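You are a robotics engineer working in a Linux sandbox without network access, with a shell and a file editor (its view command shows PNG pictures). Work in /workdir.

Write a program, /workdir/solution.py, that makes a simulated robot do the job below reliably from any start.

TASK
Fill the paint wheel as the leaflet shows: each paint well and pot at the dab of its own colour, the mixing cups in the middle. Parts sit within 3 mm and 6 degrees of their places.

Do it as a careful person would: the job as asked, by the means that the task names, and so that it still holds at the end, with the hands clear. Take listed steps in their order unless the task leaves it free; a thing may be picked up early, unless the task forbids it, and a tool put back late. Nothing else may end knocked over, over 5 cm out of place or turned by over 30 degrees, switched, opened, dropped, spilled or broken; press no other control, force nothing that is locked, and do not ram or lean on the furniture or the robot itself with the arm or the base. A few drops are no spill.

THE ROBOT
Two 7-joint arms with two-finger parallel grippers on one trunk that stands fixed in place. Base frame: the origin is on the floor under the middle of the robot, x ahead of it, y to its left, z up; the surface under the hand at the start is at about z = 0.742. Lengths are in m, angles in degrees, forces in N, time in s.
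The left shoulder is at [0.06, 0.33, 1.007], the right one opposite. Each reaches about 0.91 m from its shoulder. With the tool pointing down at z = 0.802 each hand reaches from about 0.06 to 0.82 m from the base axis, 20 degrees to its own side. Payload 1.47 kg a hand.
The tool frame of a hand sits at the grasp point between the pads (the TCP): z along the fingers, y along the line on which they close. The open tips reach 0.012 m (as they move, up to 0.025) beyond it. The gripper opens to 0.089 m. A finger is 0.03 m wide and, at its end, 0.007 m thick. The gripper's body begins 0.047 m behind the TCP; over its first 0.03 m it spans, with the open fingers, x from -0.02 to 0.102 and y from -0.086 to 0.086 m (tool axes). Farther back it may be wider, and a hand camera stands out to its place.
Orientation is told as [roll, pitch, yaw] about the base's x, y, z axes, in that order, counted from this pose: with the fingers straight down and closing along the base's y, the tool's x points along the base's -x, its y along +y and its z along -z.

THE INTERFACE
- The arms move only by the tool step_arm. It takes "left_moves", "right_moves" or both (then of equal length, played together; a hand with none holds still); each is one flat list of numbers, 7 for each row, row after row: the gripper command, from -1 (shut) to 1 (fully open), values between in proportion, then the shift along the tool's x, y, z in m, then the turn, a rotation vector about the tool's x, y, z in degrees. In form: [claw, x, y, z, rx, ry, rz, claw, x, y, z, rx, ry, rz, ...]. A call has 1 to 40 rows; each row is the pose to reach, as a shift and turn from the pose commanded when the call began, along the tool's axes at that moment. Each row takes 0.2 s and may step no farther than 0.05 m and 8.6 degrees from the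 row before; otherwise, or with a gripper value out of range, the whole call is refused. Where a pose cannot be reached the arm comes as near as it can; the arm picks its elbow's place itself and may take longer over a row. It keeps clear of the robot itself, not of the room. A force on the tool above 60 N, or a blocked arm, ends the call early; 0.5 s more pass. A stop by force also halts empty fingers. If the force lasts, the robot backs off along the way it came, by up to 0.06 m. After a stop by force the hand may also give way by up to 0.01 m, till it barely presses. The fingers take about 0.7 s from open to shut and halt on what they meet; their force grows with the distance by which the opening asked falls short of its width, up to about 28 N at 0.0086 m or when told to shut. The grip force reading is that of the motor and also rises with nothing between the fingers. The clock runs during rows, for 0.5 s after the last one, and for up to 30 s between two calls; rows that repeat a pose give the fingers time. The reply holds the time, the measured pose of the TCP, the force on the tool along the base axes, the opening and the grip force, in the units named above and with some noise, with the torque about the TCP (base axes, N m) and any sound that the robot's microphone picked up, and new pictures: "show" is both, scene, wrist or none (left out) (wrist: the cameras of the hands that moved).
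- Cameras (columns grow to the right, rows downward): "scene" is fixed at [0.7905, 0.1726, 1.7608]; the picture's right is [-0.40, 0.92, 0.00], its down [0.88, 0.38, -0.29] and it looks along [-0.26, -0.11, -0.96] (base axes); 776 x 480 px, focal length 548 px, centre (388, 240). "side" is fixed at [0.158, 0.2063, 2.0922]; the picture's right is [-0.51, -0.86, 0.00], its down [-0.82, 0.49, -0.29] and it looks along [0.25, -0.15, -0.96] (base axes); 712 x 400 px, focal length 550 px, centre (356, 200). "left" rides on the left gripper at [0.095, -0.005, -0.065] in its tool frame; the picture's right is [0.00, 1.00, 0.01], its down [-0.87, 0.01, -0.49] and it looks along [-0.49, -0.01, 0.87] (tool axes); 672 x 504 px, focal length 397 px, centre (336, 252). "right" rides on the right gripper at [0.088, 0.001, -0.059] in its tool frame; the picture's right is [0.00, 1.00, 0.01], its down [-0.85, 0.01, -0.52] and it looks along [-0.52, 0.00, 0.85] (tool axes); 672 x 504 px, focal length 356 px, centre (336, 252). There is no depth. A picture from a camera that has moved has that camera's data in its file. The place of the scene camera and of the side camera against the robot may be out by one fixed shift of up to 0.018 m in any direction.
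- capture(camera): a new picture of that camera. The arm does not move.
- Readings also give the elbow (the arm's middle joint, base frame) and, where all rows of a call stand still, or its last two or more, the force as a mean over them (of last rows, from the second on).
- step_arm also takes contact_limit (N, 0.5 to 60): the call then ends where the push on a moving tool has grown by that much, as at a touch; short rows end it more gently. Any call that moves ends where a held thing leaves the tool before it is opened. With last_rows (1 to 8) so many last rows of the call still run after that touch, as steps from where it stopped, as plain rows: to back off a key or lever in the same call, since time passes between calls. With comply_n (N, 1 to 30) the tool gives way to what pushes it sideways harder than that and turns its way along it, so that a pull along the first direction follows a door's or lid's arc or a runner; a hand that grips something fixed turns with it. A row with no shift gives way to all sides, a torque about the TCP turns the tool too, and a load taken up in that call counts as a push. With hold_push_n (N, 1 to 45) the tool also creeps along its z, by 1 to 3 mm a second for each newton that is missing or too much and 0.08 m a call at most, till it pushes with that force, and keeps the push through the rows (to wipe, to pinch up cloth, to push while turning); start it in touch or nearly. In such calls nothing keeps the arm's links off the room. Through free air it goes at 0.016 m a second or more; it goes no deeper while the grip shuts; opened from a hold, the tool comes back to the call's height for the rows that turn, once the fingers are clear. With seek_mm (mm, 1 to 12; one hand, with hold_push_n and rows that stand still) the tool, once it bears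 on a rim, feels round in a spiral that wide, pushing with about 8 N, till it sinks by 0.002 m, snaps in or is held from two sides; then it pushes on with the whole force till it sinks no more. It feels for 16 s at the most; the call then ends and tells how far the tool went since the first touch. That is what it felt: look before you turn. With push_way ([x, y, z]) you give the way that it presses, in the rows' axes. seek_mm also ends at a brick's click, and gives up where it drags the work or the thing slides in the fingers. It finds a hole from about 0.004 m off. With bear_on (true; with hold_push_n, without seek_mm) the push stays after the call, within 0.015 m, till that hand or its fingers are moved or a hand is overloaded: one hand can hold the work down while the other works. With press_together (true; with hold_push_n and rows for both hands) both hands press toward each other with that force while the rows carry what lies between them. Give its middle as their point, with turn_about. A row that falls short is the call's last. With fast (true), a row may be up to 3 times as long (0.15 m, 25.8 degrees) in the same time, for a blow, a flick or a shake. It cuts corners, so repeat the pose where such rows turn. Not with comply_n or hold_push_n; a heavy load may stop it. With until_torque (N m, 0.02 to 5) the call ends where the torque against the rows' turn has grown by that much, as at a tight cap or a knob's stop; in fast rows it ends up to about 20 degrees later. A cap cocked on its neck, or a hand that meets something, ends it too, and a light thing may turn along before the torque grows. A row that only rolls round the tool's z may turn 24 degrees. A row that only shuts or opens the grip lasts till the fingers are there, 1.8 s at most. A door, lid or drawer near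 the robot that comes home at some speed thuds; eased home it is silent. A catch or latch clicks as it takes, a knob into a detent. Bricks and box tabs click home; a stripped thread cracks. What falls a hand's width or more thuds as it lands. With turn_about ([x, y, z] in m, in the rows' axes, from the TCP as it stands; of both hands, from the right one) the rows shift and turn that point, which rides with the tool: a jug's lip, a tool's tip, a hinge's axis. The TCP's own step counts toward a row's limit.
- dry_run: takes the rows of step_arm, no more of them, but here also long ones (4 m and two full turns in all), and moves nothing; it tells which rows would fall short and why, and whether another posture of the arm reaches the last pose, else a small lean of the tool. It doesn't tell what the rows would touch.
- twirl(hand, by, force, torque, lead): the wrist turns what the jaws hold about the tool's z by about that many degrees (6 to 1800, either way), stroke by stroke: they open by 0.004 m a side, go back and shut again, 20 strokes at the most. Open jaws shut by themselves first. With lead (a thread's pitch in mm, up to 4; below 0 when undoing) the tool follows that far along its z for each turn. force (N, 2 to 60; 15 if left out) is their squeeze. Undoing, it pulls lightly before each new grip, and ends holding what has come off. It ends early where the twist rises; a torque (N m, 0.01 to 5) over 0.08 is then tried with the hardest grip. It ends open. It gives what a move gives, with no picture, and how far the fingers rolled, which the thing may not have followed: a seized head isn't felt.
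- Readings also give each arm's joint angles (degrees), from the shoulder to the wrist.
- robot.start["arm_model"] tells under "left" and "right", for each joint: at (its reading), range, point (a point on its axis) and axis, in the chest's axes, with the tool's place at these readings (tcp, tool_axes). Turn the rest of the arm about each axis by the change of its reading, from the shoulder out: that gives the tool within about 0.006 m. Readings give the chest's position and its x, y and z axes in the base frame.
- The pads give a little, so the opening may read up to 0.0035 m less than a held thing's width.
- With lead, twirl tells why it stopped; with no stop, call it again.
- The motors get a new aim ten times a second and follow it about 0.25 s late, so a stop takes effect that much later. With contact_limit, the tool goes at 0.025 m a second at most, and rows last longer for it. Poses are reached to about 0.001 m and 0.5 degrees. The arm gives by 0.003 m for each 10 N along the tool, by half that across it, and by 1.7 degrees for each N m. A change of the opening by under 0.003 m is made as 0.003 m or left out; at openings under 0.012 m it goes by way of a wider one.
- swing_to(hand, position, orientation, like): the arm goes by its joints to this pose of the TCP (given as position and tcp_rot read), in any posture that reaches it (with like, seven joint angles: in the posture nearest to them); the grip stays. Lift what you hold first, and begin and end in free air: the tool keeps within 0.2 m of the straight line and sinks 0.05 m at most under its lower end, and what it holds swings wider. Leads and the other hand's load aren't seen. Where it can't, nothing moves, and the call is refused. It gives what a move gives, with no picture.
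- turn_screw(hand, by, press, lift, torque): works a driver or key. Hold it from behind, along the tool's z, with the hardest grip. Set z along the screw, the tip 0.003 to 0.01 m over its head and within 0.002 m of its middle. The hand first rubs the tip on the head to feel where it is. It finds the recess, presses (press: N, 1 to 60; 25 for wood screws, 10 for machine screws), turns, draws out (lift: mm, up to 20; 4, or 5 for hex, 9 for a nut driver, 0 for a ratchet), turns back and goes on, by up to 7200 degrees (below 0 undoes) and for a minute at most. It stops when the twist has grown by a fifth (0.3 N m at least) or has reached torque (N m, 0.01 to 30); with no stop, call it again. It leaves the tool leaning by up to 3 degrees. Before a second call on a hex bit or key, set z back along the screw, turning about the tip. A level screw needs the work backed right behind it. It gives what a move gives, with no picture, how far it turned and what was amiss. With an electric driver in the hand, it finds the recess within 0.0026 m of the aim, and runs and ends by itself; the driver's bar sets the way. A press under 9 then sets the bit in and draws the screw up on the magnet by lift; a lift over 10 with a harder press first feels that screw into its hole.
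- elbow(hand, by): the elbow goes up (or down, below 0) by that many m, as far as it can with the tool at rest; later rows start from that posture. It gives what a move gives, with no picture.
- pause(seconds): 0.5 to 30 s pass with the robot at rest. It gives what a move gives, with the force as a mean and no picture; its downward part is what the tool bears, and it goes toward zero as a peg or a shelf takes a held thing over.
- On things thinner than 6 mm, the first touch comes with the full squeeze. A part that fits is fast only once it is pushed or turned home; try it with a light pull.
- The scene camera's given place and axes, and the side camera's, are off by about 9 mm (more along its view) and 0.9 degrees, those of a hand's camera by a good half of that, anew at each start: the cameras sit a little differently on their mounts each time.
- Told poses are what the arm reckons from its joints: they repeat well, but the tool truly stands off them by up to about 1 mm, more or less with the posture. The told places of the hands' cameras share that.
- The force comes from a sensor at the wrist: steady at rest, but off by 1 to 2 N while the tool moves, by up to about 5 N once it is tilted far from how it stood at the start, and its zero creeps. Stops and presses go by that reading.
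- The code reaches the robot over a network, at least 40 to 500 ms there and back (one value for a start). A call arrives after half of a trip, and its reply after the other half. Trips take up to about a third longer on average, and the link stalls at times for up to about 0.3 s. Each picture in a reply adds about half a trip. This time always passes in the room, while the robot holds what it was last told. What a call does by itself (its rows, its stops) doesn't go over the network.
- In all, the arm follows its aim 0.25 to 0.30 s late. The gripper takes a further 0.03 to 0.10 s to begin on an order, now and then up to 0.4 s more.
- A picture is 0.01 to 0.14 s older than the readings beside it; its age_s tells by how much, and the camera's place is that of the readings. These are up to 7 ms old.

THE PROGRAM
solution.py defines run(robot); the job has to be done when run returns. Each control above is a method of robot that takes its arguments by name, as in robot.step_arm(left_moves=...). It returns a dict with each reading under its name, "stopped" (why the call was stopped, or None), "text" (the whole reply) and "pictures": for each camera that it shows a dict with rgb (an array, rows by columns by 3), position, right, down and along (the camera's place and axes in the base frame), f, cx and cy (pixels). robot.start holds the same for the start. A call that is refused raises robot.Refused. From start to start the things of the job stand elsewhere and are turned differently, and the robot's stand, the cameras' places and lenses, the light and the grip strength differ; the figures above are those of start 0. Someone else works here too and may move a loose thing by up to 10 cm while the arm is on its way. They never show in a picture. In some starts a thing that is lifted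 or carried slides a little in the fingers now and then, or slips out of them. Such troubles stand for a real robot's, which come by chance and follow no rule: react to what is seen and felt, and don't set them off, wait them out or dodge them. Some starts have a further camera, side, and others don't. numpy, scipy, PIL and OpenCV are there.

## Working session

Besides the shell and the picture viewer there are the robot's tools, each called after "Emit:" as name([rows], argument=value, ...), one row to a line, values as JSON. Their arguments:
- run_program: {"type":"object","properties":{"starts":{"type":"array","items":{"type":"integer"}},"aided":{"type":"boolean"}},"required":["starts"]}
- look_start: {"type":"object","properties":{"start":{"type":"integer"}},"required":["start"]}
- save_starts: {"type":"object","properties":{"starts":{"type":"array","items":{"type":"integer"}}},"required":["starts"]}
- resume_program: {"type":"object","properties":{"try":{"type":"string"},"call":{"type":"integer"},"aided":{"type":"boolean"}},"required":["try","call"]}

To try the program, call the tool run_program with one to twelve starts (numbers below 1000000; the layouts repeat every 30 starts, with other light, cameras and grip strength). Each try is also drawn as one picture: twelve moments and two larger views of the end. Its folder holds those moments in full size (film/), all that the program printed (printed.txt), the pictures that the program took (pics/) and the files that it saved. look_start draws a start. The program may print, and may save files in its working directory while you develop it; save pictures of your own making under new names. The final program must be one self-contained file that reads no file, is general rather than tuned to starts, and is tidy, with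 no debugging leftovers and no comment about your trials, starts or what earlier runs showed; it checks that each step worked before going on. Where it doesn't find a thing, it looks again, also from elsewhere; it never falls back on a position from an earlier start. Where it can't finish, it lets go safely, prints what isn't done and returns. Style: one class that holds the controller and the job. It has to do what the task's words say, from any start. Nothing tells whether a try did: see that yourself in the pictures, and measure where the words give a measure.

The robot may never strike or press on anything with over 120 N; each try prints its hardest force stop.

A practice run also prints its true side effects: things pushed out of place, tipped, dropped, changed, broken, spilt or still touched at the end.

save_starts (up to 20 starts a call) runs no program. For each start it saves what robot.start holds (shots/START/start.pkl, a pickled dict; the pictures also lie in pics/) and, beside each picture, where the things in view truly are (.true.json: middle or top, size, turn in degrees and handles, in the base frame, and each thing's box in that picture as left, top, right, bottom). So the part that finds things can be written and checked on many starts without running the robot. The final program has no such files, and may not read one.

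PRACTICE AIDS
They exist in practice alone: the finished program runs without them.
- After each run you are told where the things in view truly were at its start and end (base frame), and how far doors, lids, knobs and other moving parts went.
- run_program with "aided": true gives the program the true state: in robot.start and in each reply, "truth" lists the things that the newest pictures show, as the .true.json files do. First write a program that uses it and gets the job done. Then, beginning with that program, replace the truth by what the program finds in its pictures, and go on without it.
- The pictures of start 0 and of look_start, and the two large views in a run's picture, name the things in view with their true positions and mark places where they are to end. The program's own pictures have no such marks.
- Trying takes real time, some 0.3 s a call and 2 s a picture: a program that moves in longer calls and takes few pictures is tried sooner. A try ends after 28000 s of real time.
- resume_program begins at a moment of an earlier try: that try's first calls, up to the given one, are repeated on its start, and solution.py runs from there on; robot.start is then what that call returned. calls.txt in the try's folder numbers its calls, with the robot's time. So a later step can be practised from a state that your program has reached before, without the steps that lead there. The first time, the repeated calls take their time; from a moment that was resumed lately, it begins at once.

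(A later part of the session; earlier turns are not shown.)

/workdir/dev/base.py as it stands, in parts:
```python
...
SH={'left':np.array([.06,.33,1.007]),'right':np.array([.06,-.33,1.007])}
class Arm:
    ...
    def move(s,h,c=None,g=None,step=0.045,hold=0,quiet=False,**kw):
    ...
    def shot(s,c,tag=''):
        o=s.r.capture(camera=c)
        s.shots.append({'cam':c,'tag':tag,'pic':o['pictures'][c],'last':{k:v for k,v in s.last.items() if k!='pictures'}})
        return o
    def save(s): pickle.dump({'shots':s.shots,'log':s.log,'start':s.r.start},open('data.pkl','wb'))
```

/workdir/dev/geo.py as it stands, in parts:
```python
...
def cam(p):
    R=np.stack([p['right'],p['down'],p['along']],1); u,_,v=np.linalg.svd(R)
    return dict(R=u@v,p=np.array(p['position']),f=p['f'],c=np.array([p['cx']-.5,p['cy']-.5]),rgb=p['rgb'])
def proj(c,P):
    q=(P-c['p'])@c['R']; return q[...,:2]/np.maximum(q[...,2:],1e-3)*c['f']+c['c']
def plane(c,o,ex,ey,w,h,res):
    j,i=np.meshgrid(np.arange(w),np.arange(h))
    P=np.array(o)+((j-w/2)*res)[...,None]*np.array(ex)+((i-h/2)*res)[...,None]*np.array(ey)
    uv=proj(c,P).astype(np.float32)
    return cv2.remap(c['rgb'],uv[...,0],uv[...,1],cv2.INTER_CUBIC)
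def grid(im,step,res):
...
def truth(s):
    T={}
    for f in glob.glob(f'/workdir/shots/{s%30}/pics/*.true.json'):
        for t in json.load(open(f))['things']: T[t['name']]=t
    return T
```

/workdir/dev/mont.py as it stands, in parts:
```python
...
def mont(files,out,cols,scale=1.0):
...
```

View /workdir/view/a.png

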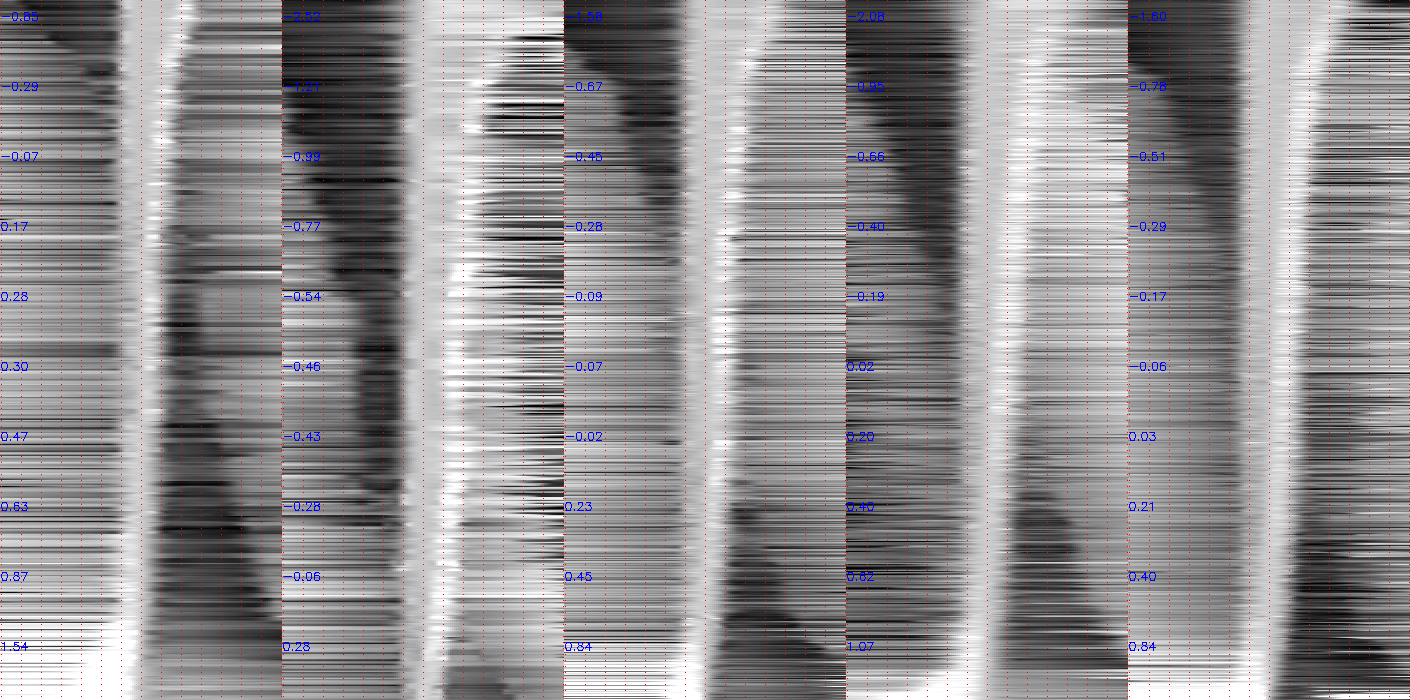

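```bash
cd /workdir; cat > dev/fitdims.py <<'E'
import sys; sys.path.insert(0,'/workdir/dev')
from geo import *; from mont import mont
from scipy.optimize import least_squares
from scipy.spatial.transform import Rotation as Rot
from scipy.ndimage import gaussian_filter1d
def ring(r0,r1,hw,cc,cr,mc,mr,z):
    P=[];N=[]
    for k in range(12):
        a=k*np.pi/6;e=np.array([np.cos(a),np.sin(a)]);t=np.array([-e[1],e[0]])
        for u in np.linspace(-.65,.65,4):
            P+=[e*r0+t*u*hw,e*r1+t*u*hw];N+=[-e,e]
        for u in np.linspace(.3,.85,4):
            for s in(1,-1): P+=[e*(r0+u*(r1-r0))+t*s*hw];N+=[t*s]
    A=np.arange(20)*np.pi/10;U=np.c_[np.cos(A),np.sin(A)]
    for x in(1,-1):
        for y in(1,-1): P+=list(U*cr+[x*cc,y*cc]);N+=list(U)
    for a in np.radians([90,210,330]): P+=list(U*mr+[mc*np.cos(a),mc*np.sin(a)]);N+=list(U)
    return np.c_[np.array(P),np.full(len(P),z)]/1000,np.c_[np.array(N),np.zeros(len(P))]
import functools
@functools.lru_cache(50)
def model(d):
    rc,hl,hw,cc,cr,mc,mr,w,w2,w3,h=d
    A,N=ring(rc-hl,rc+hl,hw,cc,cr,mc,mr,-h);B,_=ring(rc-hl-w,rc+hl+w,hw+w,cc,cr+w2,mc,mr+w3,0)
    return np.r_[A,B],np.r_[N,N],np.r_[np.ones(len(A)),-np.ones(len(A))]
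D=pickle.load(open(sys.argv[1]+'/data.pkl','rb'))
W=[s for s in D['shots'] if s['tag']=='wheel']; C=[cam(s['pic']) for s in W]; H=[int(s['cam']=='right') for s in W]
xo=pickle.load(open(sys.argv[1]+'/x.pkl','rb'))
x0=np.r_[xo[:4]+[0,0,1.8,0],88.6,20.3,15.4,103.4,17.3,30.5,22.2,2.1,2.6,2.6,1.8,xo[11:]]
def world(x):
    P,N,K=model(tuple(x[4:15]));R=Rot.from_euler('z',x[3],degrees=True).as_matrix(); return P@R.T+x[:3]/1000,N@R.T,K
def camx(x,i):
    c=dict(C[i]);m=x[15+8*H[i]:23+8*H[i]]
    c['p']=c['p']+c['R']@m[:3]/1000+x[31+3*i:34+3*i]/1000;c['R']=c['R']@Rot.from_rotvec(m[3:6],degrees=True).as_matrix();c['f']*=1+m[6]/100; return c
def pr(x,i,P): return proj(camx(x,i),P)
def measure(x,i,T):
    P,N,K=world(x);Tn=np.cross([0,0,1],N);g=C[i]['rgb'].astype(np.float32).mean(2)
    dt=.05;t=np.arange(-T-1,T+1.01,dt)
    uv=pr(x,i,P[:,None,None]+N[:,None,None]*t[None,:,None,None]/1000+Tn[:,None,None]*np.linspace(-1.5,1.5,5)[:,None]/1000).astype(np.float32)
    v=cv2.remap(g,uv[...,0].reshape(len(P),-1),uv[...,1].reshape(len(P),-1),cv2.INTER_LINEAR).reshape(uv.shape[:3]).mean(2)
    S=((C[i]['p']-P)*N).sum(1)/(C[i]['p']-P)[:,2]
    d=(gaussian_filter1d(v,5,axis=1,order=1)*K[:,None])[:,20:-20]/v.mean(1)[:,None]/dt
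    j=d.argmax(1);ok=(v.min(1)>45)&(j>0)&(j<d.shape[1]-1)&(d.max(1)>.05)&np.where(K>0,S<.4,S>-.6)
    off=t[20:-20][j];Q=P+N*off[:,None]/1000
    u=pr(x,i,Q);tt=pr(x,i,Q+Tn*1e-4)-u;m=np.c_[-tt[:,1],tt[:,0]];m/=np.linalg.norm(m,axis=1)[:,None]+1e-12
    return ok,u[ok],m[ok],off
x=x0.copy()
for T in (1.5,1.0,.8):
    M=[measure(x,i,T) for i in range(len(W))]
    def res(x):
        P,N,K=world(x); r=[((pr(x,i,P[ok])-u)*m).sum(1) for i,(ok,u,m,_) in enumerate(M)]
        r=np.concatenate(r); s=T*.5; r=np.sign(r)*np.sqrt(np.log1p((r/s)**2))*.5
        pri=np.r_[np.tile([4,4,4,.5,.5,.5]+([1,1] if len(sys.argv)>2 else [.001,.001]),2),np.full(3*len(W),.4)]
        return np.r_[r,x[15:]/pri]
    x=least_squares(res,x,max_nfev=12).x
    print(T,x[:15].round(2).tolist(),[round(float(np.median(abs(m[3][m[0]]))),2) for m in M])
print(x[15:31].reshape(2,8).round(2));print(x[31:].reshape(-1,3).T.round(2).tolist())
pickle.dump((x,[camx(x,i) for i in range(len(W))]),open(sys.argv[1]+'/x2.pkl','wb'))
E
python3 dev/fitdims.py runs/005_start1 f | tail -4;python3 dev/fitdims.py runs/005_start1 | tail -4
python3 - <<'E'
import sys; sys.path.insert(0,'dev')
from geo import *; from mont import mont
x,C=pickle.load(open('runs/005_start1/x2.pkl','rb'))
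a=np.radians(x[3]);ex=np.array([np.cos(a),np.sin(a),0]);ey=np.array([-np.sin(a),np.cos(a),0])
# plate height from the agreement of the ultramarine/turquoise dabs over the views
for ang in (-90,-120,-60):
  out=[]
  for dz in (6,7,7.5,8,8.5,9,10):
    cs=[]
    for c in C:
        o=x[:3]/1000+.122*(np.cos(np.radians(ang))*ex+np.sin(np.radians(ang))*ey)-[0,0,dz/1000]
        im=plane(c,o,ex,ey,120,120,.00025).astype(float)
        if im.sum(2).min()==0: continue
        s=im.max(2)-im.min(2); m=s>(np.percentile(s,92)+np.percentile(s,30))/2
        cs.append(np.argwhere(m).mean(0)*.25-15)
    cs=np.array(cs); out.append((dz,np.median(np.linalg.norm(cs-np.median(cs,0),axis=1)).round(2).item()))
  print(ang,out,np.median(cs,0))
T=truth(1);ims=[]
for n,i in (('scarlet paint well',1),('scarlet paint well',9),('ochre paint well',9),('sky blue gouache pot',1),('sky blue gouache pot',9),('sky blue gouache pot',3)):
    t=T[n];a=np.radians(t['yaw'])
    ims.append(grid(plane(C[i],[*t['centre'][:2],t['foot_top_z'][1]],[np.cos(a),np.sin(a),0],[np.sin(a),-np.cos(a),0],400,400,.000175),.005,.000175))
for i in (0,9): ims.append(grid(plane(C[i],[.485,.204,.742+.024],[1,0,0],[0,-1,0],400,400,.000175),.005,.000175))
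mont(ims,'view/a.png',4)
E
```

```text
0.8 [623.37, 28.56, 759.98, -85.51, 88.56, 20.12, 15.2, 103.34, 17.08, 30.48, 21.99, 2.61, 2.98, 3.02, 1.1] [0.1, 0.1, 0.05, 0.1, 0.1, 0.1, 0.1, 0.1, 0.05, 0.05, 0.05, 0.1, 0.05, 0.05, 0.05, 0.05]
[[ 0.45 -1.01 -0.1   0.07  0.38  0.08 -0.11 -0.  ]
 [-3.56  0.16  2.3  -0.11 -0.57  0.11  0.01 -0.  ]]
[[0.15, 0.48, 0.25, -0.1, 0.04, 0.18, 0.14, 0.09, -0.17, -0.37, -0.21, -0.1, -0.36, -0.03, -0.01, 0.03], [0.02, -0.07, -0.05, -0.5, -0.1, -0.23, 0.02, 0.38, 0.11, 0.03, -0.1, 0.03, 0.03, 0.21, 0.18, 0.04], [0.25, 0.14, 0.04, 0.17, 0.26, 0.04, -0.35, -0.19, -0.24, -0.07, -0.01, 0.03, 0.1, -0.04, 0.08, -0.21]]
0.8 [623.37, 28.56, 759.94, -85.51, 88.55, 20.12, 15.2, 103.32, 17.07, 30.48, 21.99, 2.61, 2.98, 3.01, 1.1] [0.1, 0.1, 0.05, 0.1, 0.1, 0.1, 0.1, 0.05, 0.05, 0.05, 0.05, 0.1, 0.05, 0.05, 0.05, 0.05]
[[ 0.44 -1.07 -0.22  0.06  0.38  0.09 -0.   -0.  ]
 [-3.55  0.14  2.4  -0.11 -0.57  0.11  0.    0.  ]]
[[0.15, 0.47, 0.26, -0.14, 0.07, 0.17, 0.13, 0.13, -0.18, -0.39, -0.21, -0.09, -0.38, -0.01, 0.0, 0.03], [-0.05, -0.07, -0.05, -0.47, -0.11, -0.27, 0.06, 0.38, 0.12, 0.03, -0.1, 0.04, 0.02, 0.22, 0.2, 0.05], [0.31, 0.18, 0.04, 0.22, 0.25, 0.0, -0.4, -0.21, -0.27, -0.09, -0.01, 0.01, 0.1, -0.02, 0.09, -0.2]]
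-90 [(6, 0.21), (7, 0.32), (7.5, 0.59), (8, 0.89), (8.5, 1.15), (9, 1.41), (10, 1.92)] [-1.96175452  0.15050965]
-120 [(6, 0.16), (7, 0.36), (7.5, 0.64), (8, 0.95), (8.5, 1.26), (9, 1.56), (10, 2.15)] [-1.53148663 -0.23973242]
-60 [(6, 0.18), (7, 0.37), (7.5, 0.64), (8, 0.95), (8.5, 1.24), (9, 1.54), (10, 2.12)] [-1.84677419  1.21097955]/workdir/dev/fitdims.py:41: RuntimeWarning: invalid value encountered in divide
  d=(gaussian_filter1d(v,5,axis=1,order=1)*K[:,None])[:,20:-20]/v.mean(1)[:,None]/dt
/workdir/dev/fitdims.py:41: RuntimeWarning: invalid value encountered in divide
  d=(gaussian_filter1d(v,5,axis=1,order=1)*K[:,None])[:,20:-20]/v.mean(1)[:,None]/dt
```

View /workdir/view/a.png

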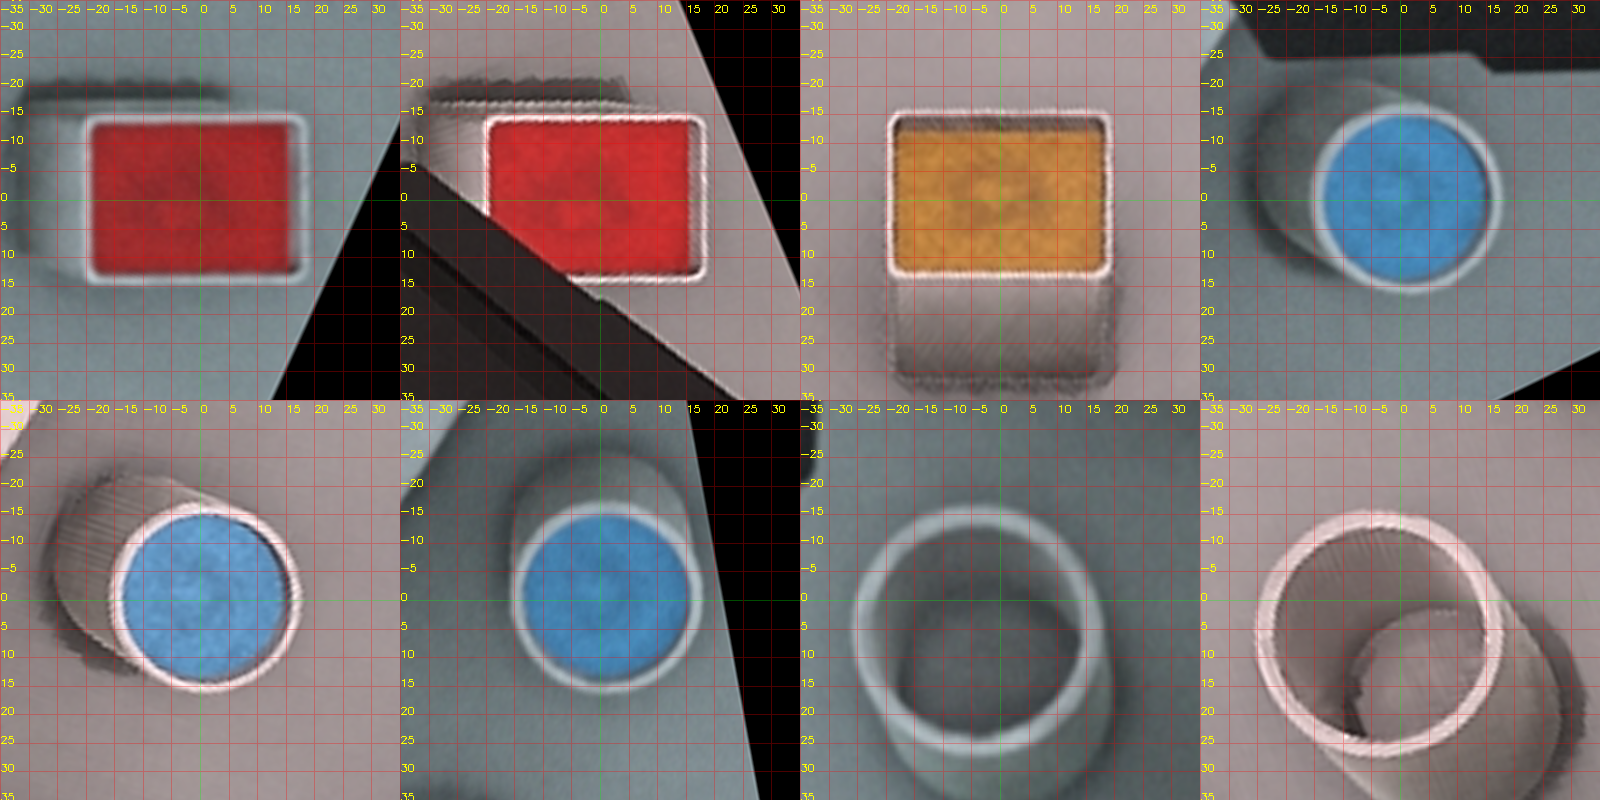

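```bash
cd /workdir; cat > dev/leaf.py <<'E'
import sys; sys.path.insert(0,'/workdir/dev')
from geo import *; from mont import mont
from scipy.optimize import least_squares, minimize
# rough corners read off start 2's scene and side pictures (bottom-left, bottom-right, top-left)
d=pickle.load(open('shots/2/start.pkl','rb')); cs=cam(d['pictures']['scene']); cd=cam(d['pictures']['side'])
def frame(x,z):
    a=np.radians(x[2]);t=np.radians(x[3]); ex=np.array([np.sin(a),-np.cos(a),0]); up=np.array([np.cos(a)*np.cos(t),np.sin(a)*np.cos(t),np.sin(t)])
    return np.array([x[0],x[1],z]),ex*x[4],up*x[5]
def res(x):
    o,e,u=frame(x,.742); P=np.array([o-e/2,o+e/2,o-e/2+u,o+e/2+u])
    return np.r_[(proj(cs,P[:3])-[[235,161],[446,125],[182,11]]).ravel(),(proj(cd,P)-np.array([[199,222],[223,110],[107,168],[160,55]])/.8).ravel()]
r=least_squares(res,[.9,.1,0,55,.4,.3]);print(r.x,abs(r.fun).max()); X=r.x
ims=[]
for s in range(30):
    d=pickle.load(open(f'shots/{s}/start.pkl','rb')); b=truth(s)['paint wheel base']; z=b['foot_top_z'][0]
    C=[cam(p) for p in d['pictures'].values()]
    def rect(c,x,w=105,h=75):
        o,e,u=frame(x,z); j,i=np.meshgrid((np.arange(w)+.5)/w-.5,1-(np.arange(h)+.5)/h)
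        uv=proj(c,o+j[...,None]*e+i[...,None]*u).astype(np.float32); return cv2.remap(c['rgb'],uv[...,0],uv[...,1],cv2.INTER_CUBIC)
    if s==0: 
        d3=pickle.load(open(f'shots/2/start.pkl','rb')); zz=z; z=.742; ref=rect(cs,X,420,300); z=zz
        sift=cv2.SIFT_create(contrastThreshold=.01); k0,f0=sift.detectAndCompute(ref,None)
    obs=[]
    for c in C:
        x=np.r_[b['centre'][0]+.15,b['centre'][1],X[2:4],X[4]*1.6,X[5]*1.6]; im=rect(c,x,672,480)
        k,f=sift.detectAndCompute(im,None)
        if f is None or len(f)<5: continue
        m=[a for a,bb in cv2.BFMatcher().knnMatch(f0,f,k=2) if a.distance<.8*bb.distance]
        if len(m)<12: continue
        A=np.float32([k0[a.queryIdx].pt for a in m]);B=np.float32([k[a.trainIdx].pt for a in m])
        Hm,inl=cv2.findHomography(A,B,cv2.RANSAC,3); inl=inl[:,0]>0
        if inl.sum()<20: continue
        o,e,u=frame(x,z); obs.append((c,A[inl]/[420,300],proj(c,o+(B[inl,:1]/672-.5)*e+(1-B[inl,1:]/480)*u),cv2.warpPerspective(im,Hm,(420,300),flags=cv2.WARP_INVERSE_MAP|cv2.INTER_CUBIC)))
    def res(x):
        o,e,u=frame(x,z); return np.concatenate([(proj(c,o+(A[:,:1]-.5)*e+(1-A[:,1:])*u)-B).ravel() for c,A,B,_ in obs])
    if not obs: print(s,'none'); continue
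    r=least_squares(res,X); x=r.x
    print(s,len(obs),(x[:2]-b['centre'][:2]).round(3),x[2:].round(3),b['size'][0])
    ims.append(max(obs,key=lambda o:len(o[1])*(o[3][45:].sum(2)>0).mean()**4)[3][30:170,100:,::-1])
mont(ims,'view/a.png',5,1.1)
E
python3 dev/leaf.py
```

```text
[ 0.89363609  0.07084621 10.13781118 62.4228714   0.42311612  0.30618312] 10.945685701622011
0 4 [0.219 0.04 ] [ 7.088 57.35   0.428  0.302] 0.274
1 4 [0.158 0.087] [ 6.978 58.468  0.42   0.289] 0.266
2 4 [0.205 0.004] [10.362 61.775  0.424  0.306] 0.252
3 4 [ 0.236 -0.086] [ 4.332 59.815  0.425  0.301] 0.257
4 3 [ 0.199 -0.065] [-3.843 60.391  0.406  0.31 ] 0.288
5 3 [0.229 0.025] [-3.592 56.181  0.43   0.303] 0.271
6 3 [ 0.263 -0.025] [-7.343 60.276  0.431  0.31 ] 0.267
7 4 [ 0.194 -0.069] [-2.278 62.062  0.424  0.307] 0.277
8 4 [ 0.126 -0.06 ] [-14.031  56.796   0.426   0.256] 0.259
9 4 [ 0.167 -0.122] [-17.056  10.789   0.43    0.283] 0.253
10 4 [ 0.192 -0.033] [-10.446  54.538   0.434   0.307] 0.288
11 4 [0.173 0.136] [ 8.851 62.966  0.431  0.309] 0.29
12 4 [ 0.188 -0.019] [-1.629 48.002  0.429  0.293] 0.251
13 4 [0.188 0.047] [ 4.324 57.38   0.428  0.294] 0.288
14 4 [0.176 0.018] [-0.397 66.685  0.425  0.305] 0.282
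15 4 [0.196 0.017] [ 7.77  62.494  0.427  0.297] 0.287
16 4 [ 0.165 -0.07 ] [-8.682 52.449  0.436  0.303] 0.285
17 3 [ 0.188 -0.001] [-10.746  58.454   0.423   0.293] 0.283
18 4 [ 0.167 -0.04 ] [-6.576 60.338  0.434  0.286] 0.255
19 4 [0.183 0.055] [ 8.53  61.131  0.428  0.294] 0.273
20 4 [0.185 0.051] [-3.975 37.914  0.32   0.22 ] 0.269
21 4 [ 0.208 -0.011] [ 9.033 42.548  0.387  0.232] 0.274
22 2 [ 0.153 -0.043] [-8.571 60.941  0.425  0.291] 0.264
23 4 [ 0.19  -0.091] [-2.422 63.354  0.425  0.303] 0.278
24 2 [ 0.149 -0.009] [-6.558 66.397  0.433  0.313] 0.271
25 4 [ 0.201 -0.031] [ 5.282 59.19   0.424  0.303] 0.275
26 4 [ 0.169 -0.038] [-15.495  15.374   0.399   0.264] 0.258
27 3 [0.206 0.014] [ 2.979 62.256  0.438  0.303] 0.264
28 3 [0.196 0.026] [-10.273  65.794   0.429   0.295] 0.25
29 4 [ 0.143 -0.117] [-9.064 61.505  0.43   0.301] 0.272
```

View /workdir/view/a.png

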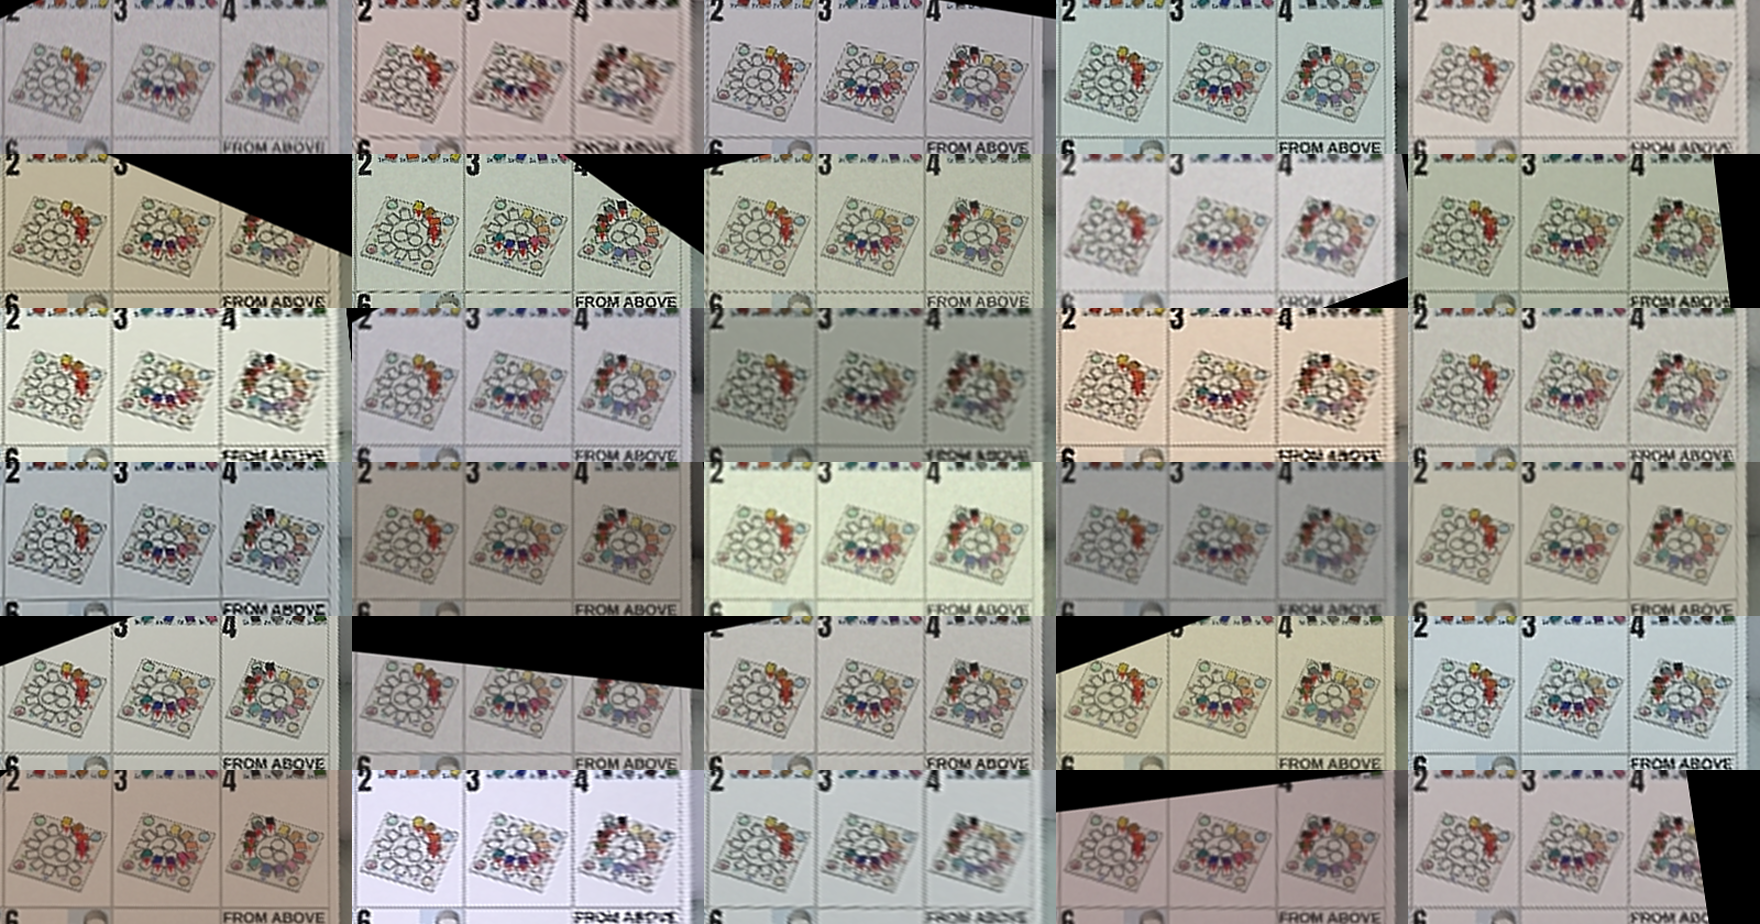

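```bash
cd /workdir; cat dev/base.py > solution.py; cat >> solution.py <<'E'
def run(robot):
    a=Arm(robot)
    T={t['name']:t for t in robot.start['truth']}; w=T['paint wheel base']; x,y,_=w['centre']; z=.742
    park={'left':[0.27,0.30,z+.33,0,0,-90],'right':[0.27,-0.30,z+.33,0,0,90]}
    for h in SH: a.move(h,park[h],quiet=True)
    a.shot('scene','fixed'); a.shot('side','fixed')
    for h,sg in (('left',1),('right',-1)):
        d=np.array([x,y])-SH[h][:2]; az=np.degrees(np.arctan2(d[1],d[0])); r=np.linalg.norm(d); d/=r
        for c in ([.36,sg*.30,z+.33,-5,0,-sg*155],[.56,sg*.30,z+.30,28,0,0],[.62,y+sg*.14,z+.28,15,0,-sg*90]):
            a.move(h,c,hold=2,quiet=True); a.shot(h,'survey')
        for back,up,lean,tw in ((.07,.15,12,-sg*90),(.06,.15,25,0),(.07,.15,12,sg*90),(.08,.11,8,sg*160)):
            a.move(h,[*(np.array([x,y])-back*d),z+up,*(lean*d),az+tw],hold=2,quiet=True); a.shot(h,'wheel')
        a.move(h,[.45,sg*.15,z+.3,0,0,0],quiet=True)
        a.move(h,park[h],quiet=True)
    a.save()
E
```

```text
(no output)
```

Emit:
run_program(starts=[2,8,18,27], aided=true)

```text
start 2: the program ran to its end; ended at 70 s after 36 calls; force stops 0; side effects: none; picture: runs/006_start2/film.png
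truly, at the start (base frame, m): paint wheel base middle [0.687, 0.067, 0.749], turned -65.0 degrees; lemon yellow paint well middle [0.885, -0.151, 0.748], turned 135.0 degrees; ochre paint well middle [0.716, -0.162, 0.748], turned -6.0 degrees; orange paint well middle [0.782, -0.108, 0.748], turned 116.0 degrees; scarlet paint well middle [0.917, -0.217, 0.748], turned -35.0 degrees; rose paint well middle [0.381, 0.088, 0.748], turned -111.0 degrees; violet paint well middle [0.489, -0.118, 0.748], turned 11.0 degrees; ultramarine paint well middle [0.513, 0.18, 0.748], turned -98.0 degrees; turquoise paint well middle [0.646, -0.286, 0.748], turned 111.0 degrees; sap green paint well middle [0.529, 0.272, 0.748], turned 176.0 degrees; umber paint well middle [0.683, -0.214, 0.748], turned 65.0 degrees; pale grey paint well middle [0.416, 0.134, 0.748], turned 176.0 degrees; lamp black paint well middle [0.724, 0.286, 0.748], turned -107.0 degrees; sky blue gouache pot middle [0.607, 0.373, 0.75], turned -26.0 degrees; mint green gouache pot middle [0.654, 0.302, 0.75], turned -44.0 degrees; crimson gouache pot middle [0.783, 0.292, 0.75], turned -101.0 degrees
truly, at the end (base frame, m): paint wheel base middle [0.687, 0.067, 0.749], turned -65.0 degrees; lemon yellow paint well middle [0.885, -0.151, 0.748], turned 135.0 degrees; ochre paint well middle [0.716, -0.162, 0.748], turned -6.0 degrees; orange paint well middle [0.782, -0.108, 0.748], turned 116.0 degrees; scarlet paint well middle [0.917, -0.217, 0.748], turned -35.0 degrees; rose paint well middle [0.381, 0.088, 0.748], turned -111.0 degrees; violet paint well middle [0.489, -0.118, 0.748], turned 11.0 degrees; ultramarine paint well middle [0.513, 0.18, 0.748], turned -98.0 degrees; turquoise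 paint well middle [0.646, -0.286, 0.748], turned 111.0 degrees; sap green paint well middle [0.529, 0.272, 0.748], turned 176.0 degrees; umber paint well middle [0.683, -0.214, 0.748], turned 65.0 degrees; pale grey paint well middle [0.416, 0.134, 0.748], turned 176.0 degrees; lamp black paint well middle [0.724, 0.286, 0.748], turned -107.0 degrees; sky blue gouache pot middle [0.607, 0.373, 0.75], turned -26.0 degrees; mint green gouache pot middle [0.654, 0.302, 0.75], turned -44.0 degrees; crimson gouache pot middle [0.783, 0.292, 0.75], turned -101.0 degrees

start 8: the program ran to its end; ended at 69 s after 36 calls; force stops 0; side effects: none; picture: runs/006_start8/film.png
truly, at the start (base frame, m): paint wheel base middle [0.718, -0.041, 0.742], turned -100.0 degrees; lemon yellow paint well middle [0.789, -0.273, 0.742], turned -97.0 degrees; ochre paint well middle [0.923, 0.261, 0.742], turned -14.0 degrees; orange paint well middle [0.682, -0.251, 0.742], turned 45.0 degrees; scarlet paint well middle [0.52, -0.507, 0.742], turned 4.0 degrees; rose paint well middle [0.467, 0.216, 0.742], turned -139.0 degrees; violet paint well middle [0.508, -0.37, 0.742], turned -27.0 degrees; ultramarine paint well middle [0.734, -0.349, 0.742], turned 71.0 degrees; turquoise paint well middle [0.662, 0.236, 0.742], turned 126.0 degrees; sap green paint well middle [0.833, 0.136, 0.742], turned 161.0 degrees; umber paint well middle [0.555, 0.093, 0.742], turned -81.0 degrees; pale grey paint well middle [0.524, -0.211, 0.742], turned 100.0 degrees; lamp black paint well middle [0.561, 0.34, 0.742], turned -157.0 degrees; sky blue gouache pot middle [0.543, -0.262, 0.743], turned -144.0 degrees; mint green gouache pot middle [0.733, -0.218, 0.743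], turned 129.0 degrees; crimson gouache pot middle [0.396, -0.184, 0.743], turned -49.0 degrees
truly, at the end (base frame, m): paint wheel base middle [0.718, -0.041, 0.742], turned -100.0 degrees; lemon yellow paint well middle [0.789, -0.273, 0.742], turned -97.0 degrees; ochre paint well middle [0.923, 0.261, 0.742], turned -14.0 degrees; orange paint well middle [0.682, -0.251, 0.742], turned 45.0 degrees; scarlet paint well middle [0.52, -0.507, 0.742], turned 4.0 degrees; rose paint well middle [0.467, 0.216, 0.742], turned -139.0 degrees; violet paint well middle [0.508, -0.37, 0.742], turned -27.0 degrees; ultramarine paint well middle [0.734, -0.349, 0.742], turned 71.0 degrees; turquoise paint well middle [0.662, 0.236, 0.742], turned 126.0 degrees; sap green paint well middle [0.833, 0.136, 0.742], turned 161.0 degrees; umber paint well middle [0.555, 0.093, 0.742], turned -81.0 degrees; pale grey paint well middle [0.524, -0.211, 0.742], turned 100.0 degrees; lamp black paint well middle [0.561, 0.34, 0.742], turned -157.0 degrees; sky blue gouache pot middle [0.543, -0.262, 0.743], turned -144.0 degrees; mint green gouache pot middle [0.733, -0.218, 0.743], turned 129.0 degrees; crimson gouache pot middle [0.396, -0.184, 0.743], turned -49.0 degrees
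["right joints allow a turn about the tool's z of: [360.0, -140.0]", 'the right forearm leant on something, up to 34 N', 'stops so far: 1', 'stopped in row 9 (right hand): the arm was blocked; the commanded pose is now the measured one']
["right joints allow a turn about the tool's z of: [200.0, -230.0]", 'the right forearm leant on something, up to 114 N', 'hardest press of base, trunk or arm so far: 114 N', 'stops so far: 2', 'stopped in row 7 (right hand): the arm was blocked (forearm on something outside); the commanded pose is now the measured one']

start 18: the program ran to its end; ended at 85 s after 36 calls; force stops 0; side effects: none; picture: runs/006_start18/film.png
truly, at the start (base frame, m): paint wheel base middle [0.668, -0.058, 0.754], turned -93.0 degrees; lemon yellow paint well middle [0.799, -0.342, 0.754], turned -105.0 degrees; ochre paint well middle [0.411, -0.252, 0.754], turned 86.0 degrees; orange paint well middle [0.43, -0.171, 0.754], turned 66.0 degrees; scarlet paint well middle [0.445, -0.487, 0.754], turned -165.0 degrees; rose paint well middle [0.758, 0.284, 0.754], turned 48.0 degrees; violet paint well middle [0.658, 0.178, 0.754], turned -102.0 degrees; ultramarine paint well middle [0.393, 0.237, 0.754], turned 98.0 degrees; turquoise paint well middle [0.432, -0.357, 0.754], turned -34.0 degrees; sap green paint well middle [0.654, -0.345, 0.754], turned -80.0 degrees; umber paint well middle [0.756, 0.191, 0.754], turned 27.0 degrees; pale grey paint well middle [0.748, 0.115, 0.754], turned 110.0 degrees; lamp black paint well middle [0.632, -0.232, 0.754], turned 64.0 degrees; sky blue gouache pot middle [0.671, 0.227, 0.755], turned -91.0 degrees; mint green gouache pot middle [0.698, -0.317, 0.755], turned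 -132.0 degrees; crimson gouache pot middle [0.67, -0.263, 0.755], turned 144.0 degrees
truly, at the end (base frame, m): paint wheel base middle [0.668, -0.058, 0.754], turned -93.0 degrees; lemon yellow paint well middle [0.799, -0.342, 0.754], turned -105.0 degrees; ochre paint well middle [0.411, -0.252, 0.754], turned 86.0 degrees; orange paint well middle [0.43, -0.171, 0.754], turned 66.0 degrees; scarlet paint well middle [0.445, -0.487, 0.754], turned -165.0 degrees; rose paint well middle [0.758, 0.284, 0.754], turned 48.0 degrees; violet paint well middle [0.658, 0.178, 0.754], turned -102.0 degrees; ultramarine paint well middle [0.393, 0.237, 0.754], turned 98.0 degrees; turquoise paint well middle [0.432, -0.357, 0.754], turned -34.0 degrees; sap green paint well middle [0.654, -0.345, 0.754], turned -80.0 degrees; umber paint well middle [0.756, 0.191, 0.754], turned 27.0 degrees; pale grey paint well middle [0.748, 0.115, 0.754], turned 110.0 degrees; lamp black paint well middle [0.632, -0.232, 0.754], turned 64.0 degrees; sky blue gouache pot middle [0.671, 0.227, 0.755], turned -91.0 degrees; mint green gouache pot middle [0.698, -0.317, 0.755], turned -132.0 degrees; crimson gouache pot middle [0.67, -0.263, 0.755], turned 144.0 degrees
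["right joints allow a turn about the tool's z of: [360.0, -210.0]", 'the right forearm leant on something, up to 71 N', 'hardest press of base, trunk or arm so far: 71 N', 'stops so far: 1', 'stopped in row 37 (right hand): the arm was blocked (forearm on something outside); the commanded pose is now the measured one']
["right joints allow a turn about the tool's z of: [360.0, -180.0]", 'the right forearm leant on something, up to 40 N', 'hardest press of base, trunk or arm so far: 71 N', 'stops so far: 2', 'stopped in row 5 (right hand): the arm was blocked; the commanded pose is now the measured one']
["right joints allow a turn about the tool's z of: [280.0, -230.0]", 'the right forearm leant on something, up to 22 N', 'hardest press of base, trunk or arm so far: 71 N', 'stops so far: 3', 'stopped in row 8 (right hand): the arm was blocked (forearm on something outside); the commanded pose is now the measured one']

start 27: the program ran to its end; ended at 76 s after 36 calls; force stops 0; side effects: none; picture: runs/006_start27/film.png
truly, at the start (base frame, m): paint wheel base middle [0.674, -0.049, 0.741], turned -76.0 degrees; lemon yellow paint well middle [0.7, 0.162, 0.741], turned 110.0 degrees; ochre paint well middle [0.622, 0.17, 0.741], turned -40.0 degrees; orange paint well middle [0.681, -0.241, 0.741], turned -158.0 degrees; scarlet paint well middle [0.512, 0.331, 0.741], turned 128.0 degrees; rose paint well middle [0.594, 0.225, 0.741], turned -45.0 degrees; violet paint well middle [0.689, 0.294, 0.741], turned -140.0 degrees; ultramarine paint well middle [0.661, -0.318, 0.741], turned -152.0 degrees; turquoise paint well middle [0.599, -0.324, 0.741], turned -39.0 degrees; sap green paint well middle [0.673, -0.394, 0.741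], turned -2.0 degrees; umber paint well middle [0.587, -0.407, 0.741], turned 116.0 degrees; pale grey paint well middle [0.616, -0.272, 0.741], turned 141.0 degrees; lamp black paint well middle [0.774, 0.151, 0.741], turned -150.0 degrees; sky blue gouache pot middle [0.75, -0.376, 0.742], turned -103.0 degrees; mint green gouache pot middle [0.818, -0.28, 0.742], turned 54.0 degrees; crimson gouache pot middle [0.744, -0.22, 0.742], turned 18.0 degrees
truly, at the end (base frame, m): paint wheel base middle [0.674, -0.049, 0.741], turned -76.0 degrees; lemon yellow paint well middle [0.7, 0.162, 0.741], turned 110.0 degrees; ochre paint well middle [0.622, 0.17, 0.741], turned -40.0 degrees; orange paint well middle [0.681, -0.241, 0.741], turned -158.0 degrees; scarlet paint well middle [0.512, 0.331, 0.741], turned 128.0 degrees; rose paint well middle [0.594, 0.225, 0.741], turned -45.0 degrees; violet paint well middle [0.689, 0.294, 0.741], turned -140.0 degrees; ultramarine paint well middle [0.661, -0.318, 0.741], turned -152.0 degrees; turquoise paint well middle [0.599, -0.324, 0.741], turned -39.0 degrees; sap green paint well middle [0.673, -0.394, 0.741], turned -2.0 degrees; umber paint well middle [0.587, -0.407, 0.741], turned 116.0 degrees; pale grey paint well middle [0.616, -0.272, 0.741], turned 141.0 degrees; lamp black paint well middle [0.774, 0.151, 0.741], turned -150.0 degrees; sky blue gouache pot middle [0.75, -0.376, 0.742], turned -103.0 degrees; mint green gouache pot middle [0.818, -0.28, 0.742], turned 54.0 degrees; crimson gouache pot middle [0.744, -0.22, 0.742], turned 18.0 degrees
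```

```bash
cd /workdir; python3 - <<'E'
import pickle,numpy as np
for s in (8,18):
    D=pickle.load(open(f'runs/006_start{s}/data.pkl','rb'))
    print(s,D['start']['right_joint angles'],D['start']['right_elbow'])
    for h,c,o in D['log']:
        if h=='right': print(c.round(2).tolist(),np.round(o['right_position'],2),np.round(o['right_joint angles']).astype(int),np.round(o['right_elbow'],2),bool(o['stopped']))
E
ls runs/006_start8/film; python3 - <<'E'
import pickle,sys
sys.path.insert(0,'dev'); from mont import mont
ims=[]
for s in (8,18):
    D=pickle.load(open(f'runs/006_start{s}/data.pkl','rb'))
    ims+=[D['shots'][i]['pic']['rgb'][...,::-1] for i in (0,1,9)]
mont(ims,'view/a.png',3,.7)
E
```

```text
8 [34.9, -7.4, -6.2, 116.1, -0.8, 71.2, -150.9] [0.0751, -0.327, 1.304]
[0.27, -0.3, 1.07, 0.0, 0.0, 90.0] [ 0.27 -0.3   1.07] [ 11 -53  -2 141  -1  93 -80] [-0.14 -0.37  1.22] False
[0.36, -0.3, 1.07, -5.0, 0.0, 155.0] [ 0.34 -0.3   1.07] [  27  -38  -15  130   -8   90 -122] [-0.06 -0.41  1.27] True
[0.56, -0.3, 1.04, 28.0, 0.0, 0.0] [ 0.56 -0.3   1.04] [ -2 -15   5 131  -1  36   4] [ 0.03 -0.32  1.3 ] False
[0.62, -0.18, 1.02, 15.0, 0.0, 90.0] [ 0.62 -0.18  1.02] [  8   9   9 102  -7  55 -70] [ 0.15 -0.31  1.29] False
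[0.65, -0.07, 0.89, 10.99, 4.83, 113.71] [ 0.65 -0.07  0.89] [ 12  31  15  92 -10  46 -84] [ 0.25 -0.28  1.23] False
[0.66, -0.07, 0.89, 22.89, 10.05, 23.71] [ 0.66 -0.07  0.89] [ 26  26  -2 105   2  24  -1] [ 0.22 -0.26  1.25] False
[0.65, -0.07, 0.89, 10.99, 4.83, -66.29] [ 0.65 -0.07  0.89] [ 39  31 -19  92  14  47  82] [ 0.22 -0.22  1.23] False
[0.64, -0.07, 0.85, 7.32, 3.22, -136.29] [ 0.64 -0.07  0.85] [ 50  38 -32  92  25  49 145] [ 0.22 -0.18  1.21] False
[0.45, -0.15, 1.04, 0.0, 0.0, 0.0] [ 0.45 -0.15  1.04] [ 50 -11 -23 115  -4  74  28] [ 0.07 -0.35  1.3 ] False
[0.27, -0.3, 1.07, 0.0, 0.0, 90.0] [ 0.37 -0.21  1.05] [ 54 -31 -24 129 -14  81  -4] [ 0.01 -0.43  1.28] True
18 [-60.9, -38.8, 30.3, 124.5, 18.3, 90.1, 143.6] [0.011, -0.188, 1.2639]
[0.27, -0.3, 1.07, 0.0, 0.0, 90.0] [ 0.27 -0.31  1.07] [ 18 -53  -7 140  -6  93 -68] [-0.13 -0.4   1.22] True
[0.36, -0.3, 1.07, -5.0, 0.0, 155.0] [ 0.3  -0.31  1.07] [ 22 -47 -10 136  -8  91 -88] [-0.1  -0.41  1.24] True
[0.56, -0.3, 1.04, 28.0, 0.0, 0.0] [ 0.56 -0.3   1.04] [ -1 -15   4 131  -1  36   5] [ 0.04 -0.33  1.3 ] False
[0.62, -0.2, 1.02, 15.0, 0.0, 90.0] [ 0.62 -0.2   1.02] [  8   8   7 103  -6  55 -72] [ 0.15 -0.31  1.29] False
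[0.6, -0.09, 0.89, 10.95, 4.9, 114.1] [ 0.6  -0.09  0.89] [ 12  21  14 107  -7  41 -85] [ 0.21 -0.29  1.26] False
[0.61, -0.08, 0.89, 22.82, 10.21, 24.1] [ 0.61 -0.08  0.89] [ 25  17  -1 118   1  20  -1] [ 0.18 -0.27  1.27] False
[0.6, -0.09, 0.89, 10.95, 4.9, -65.9] [ 0.6  -0.09  0.89] [ 39  21 -16 107   9  41  84] [ 0.19 -0.25  1.26] False
[0.59, -0.09, 0.85, 7.3, 3.27, -135.9] [ 0.6  -0.09  0.85] [ 50  27 -29 106  19  42 148] [ 0.19 -0.21  1.25] False
[0.45, -0.15, 1.04, 0.0, 0.0, 0.0] [ 0.45 -0.15  1.04] [ 47 -10 -21 115  -4  75  28] [ 0.07 -0.35  1.3 ] False
[0.27, -0.3, 1.07, 0.0, 0.0, 90.0] [ 0.36 -0.22  1.05] [ 49 -34 -22 131 -12  82 -12] [-0.01 -0.44  1.28] True
00_0s.png
01_6s.png
02_6s.png
03_15s.png
04_21s.png
05_28s.png
06_41s.png
07_46s.png
08_52s.png
09_59s.png
10_67s.png
11_69s.png
```

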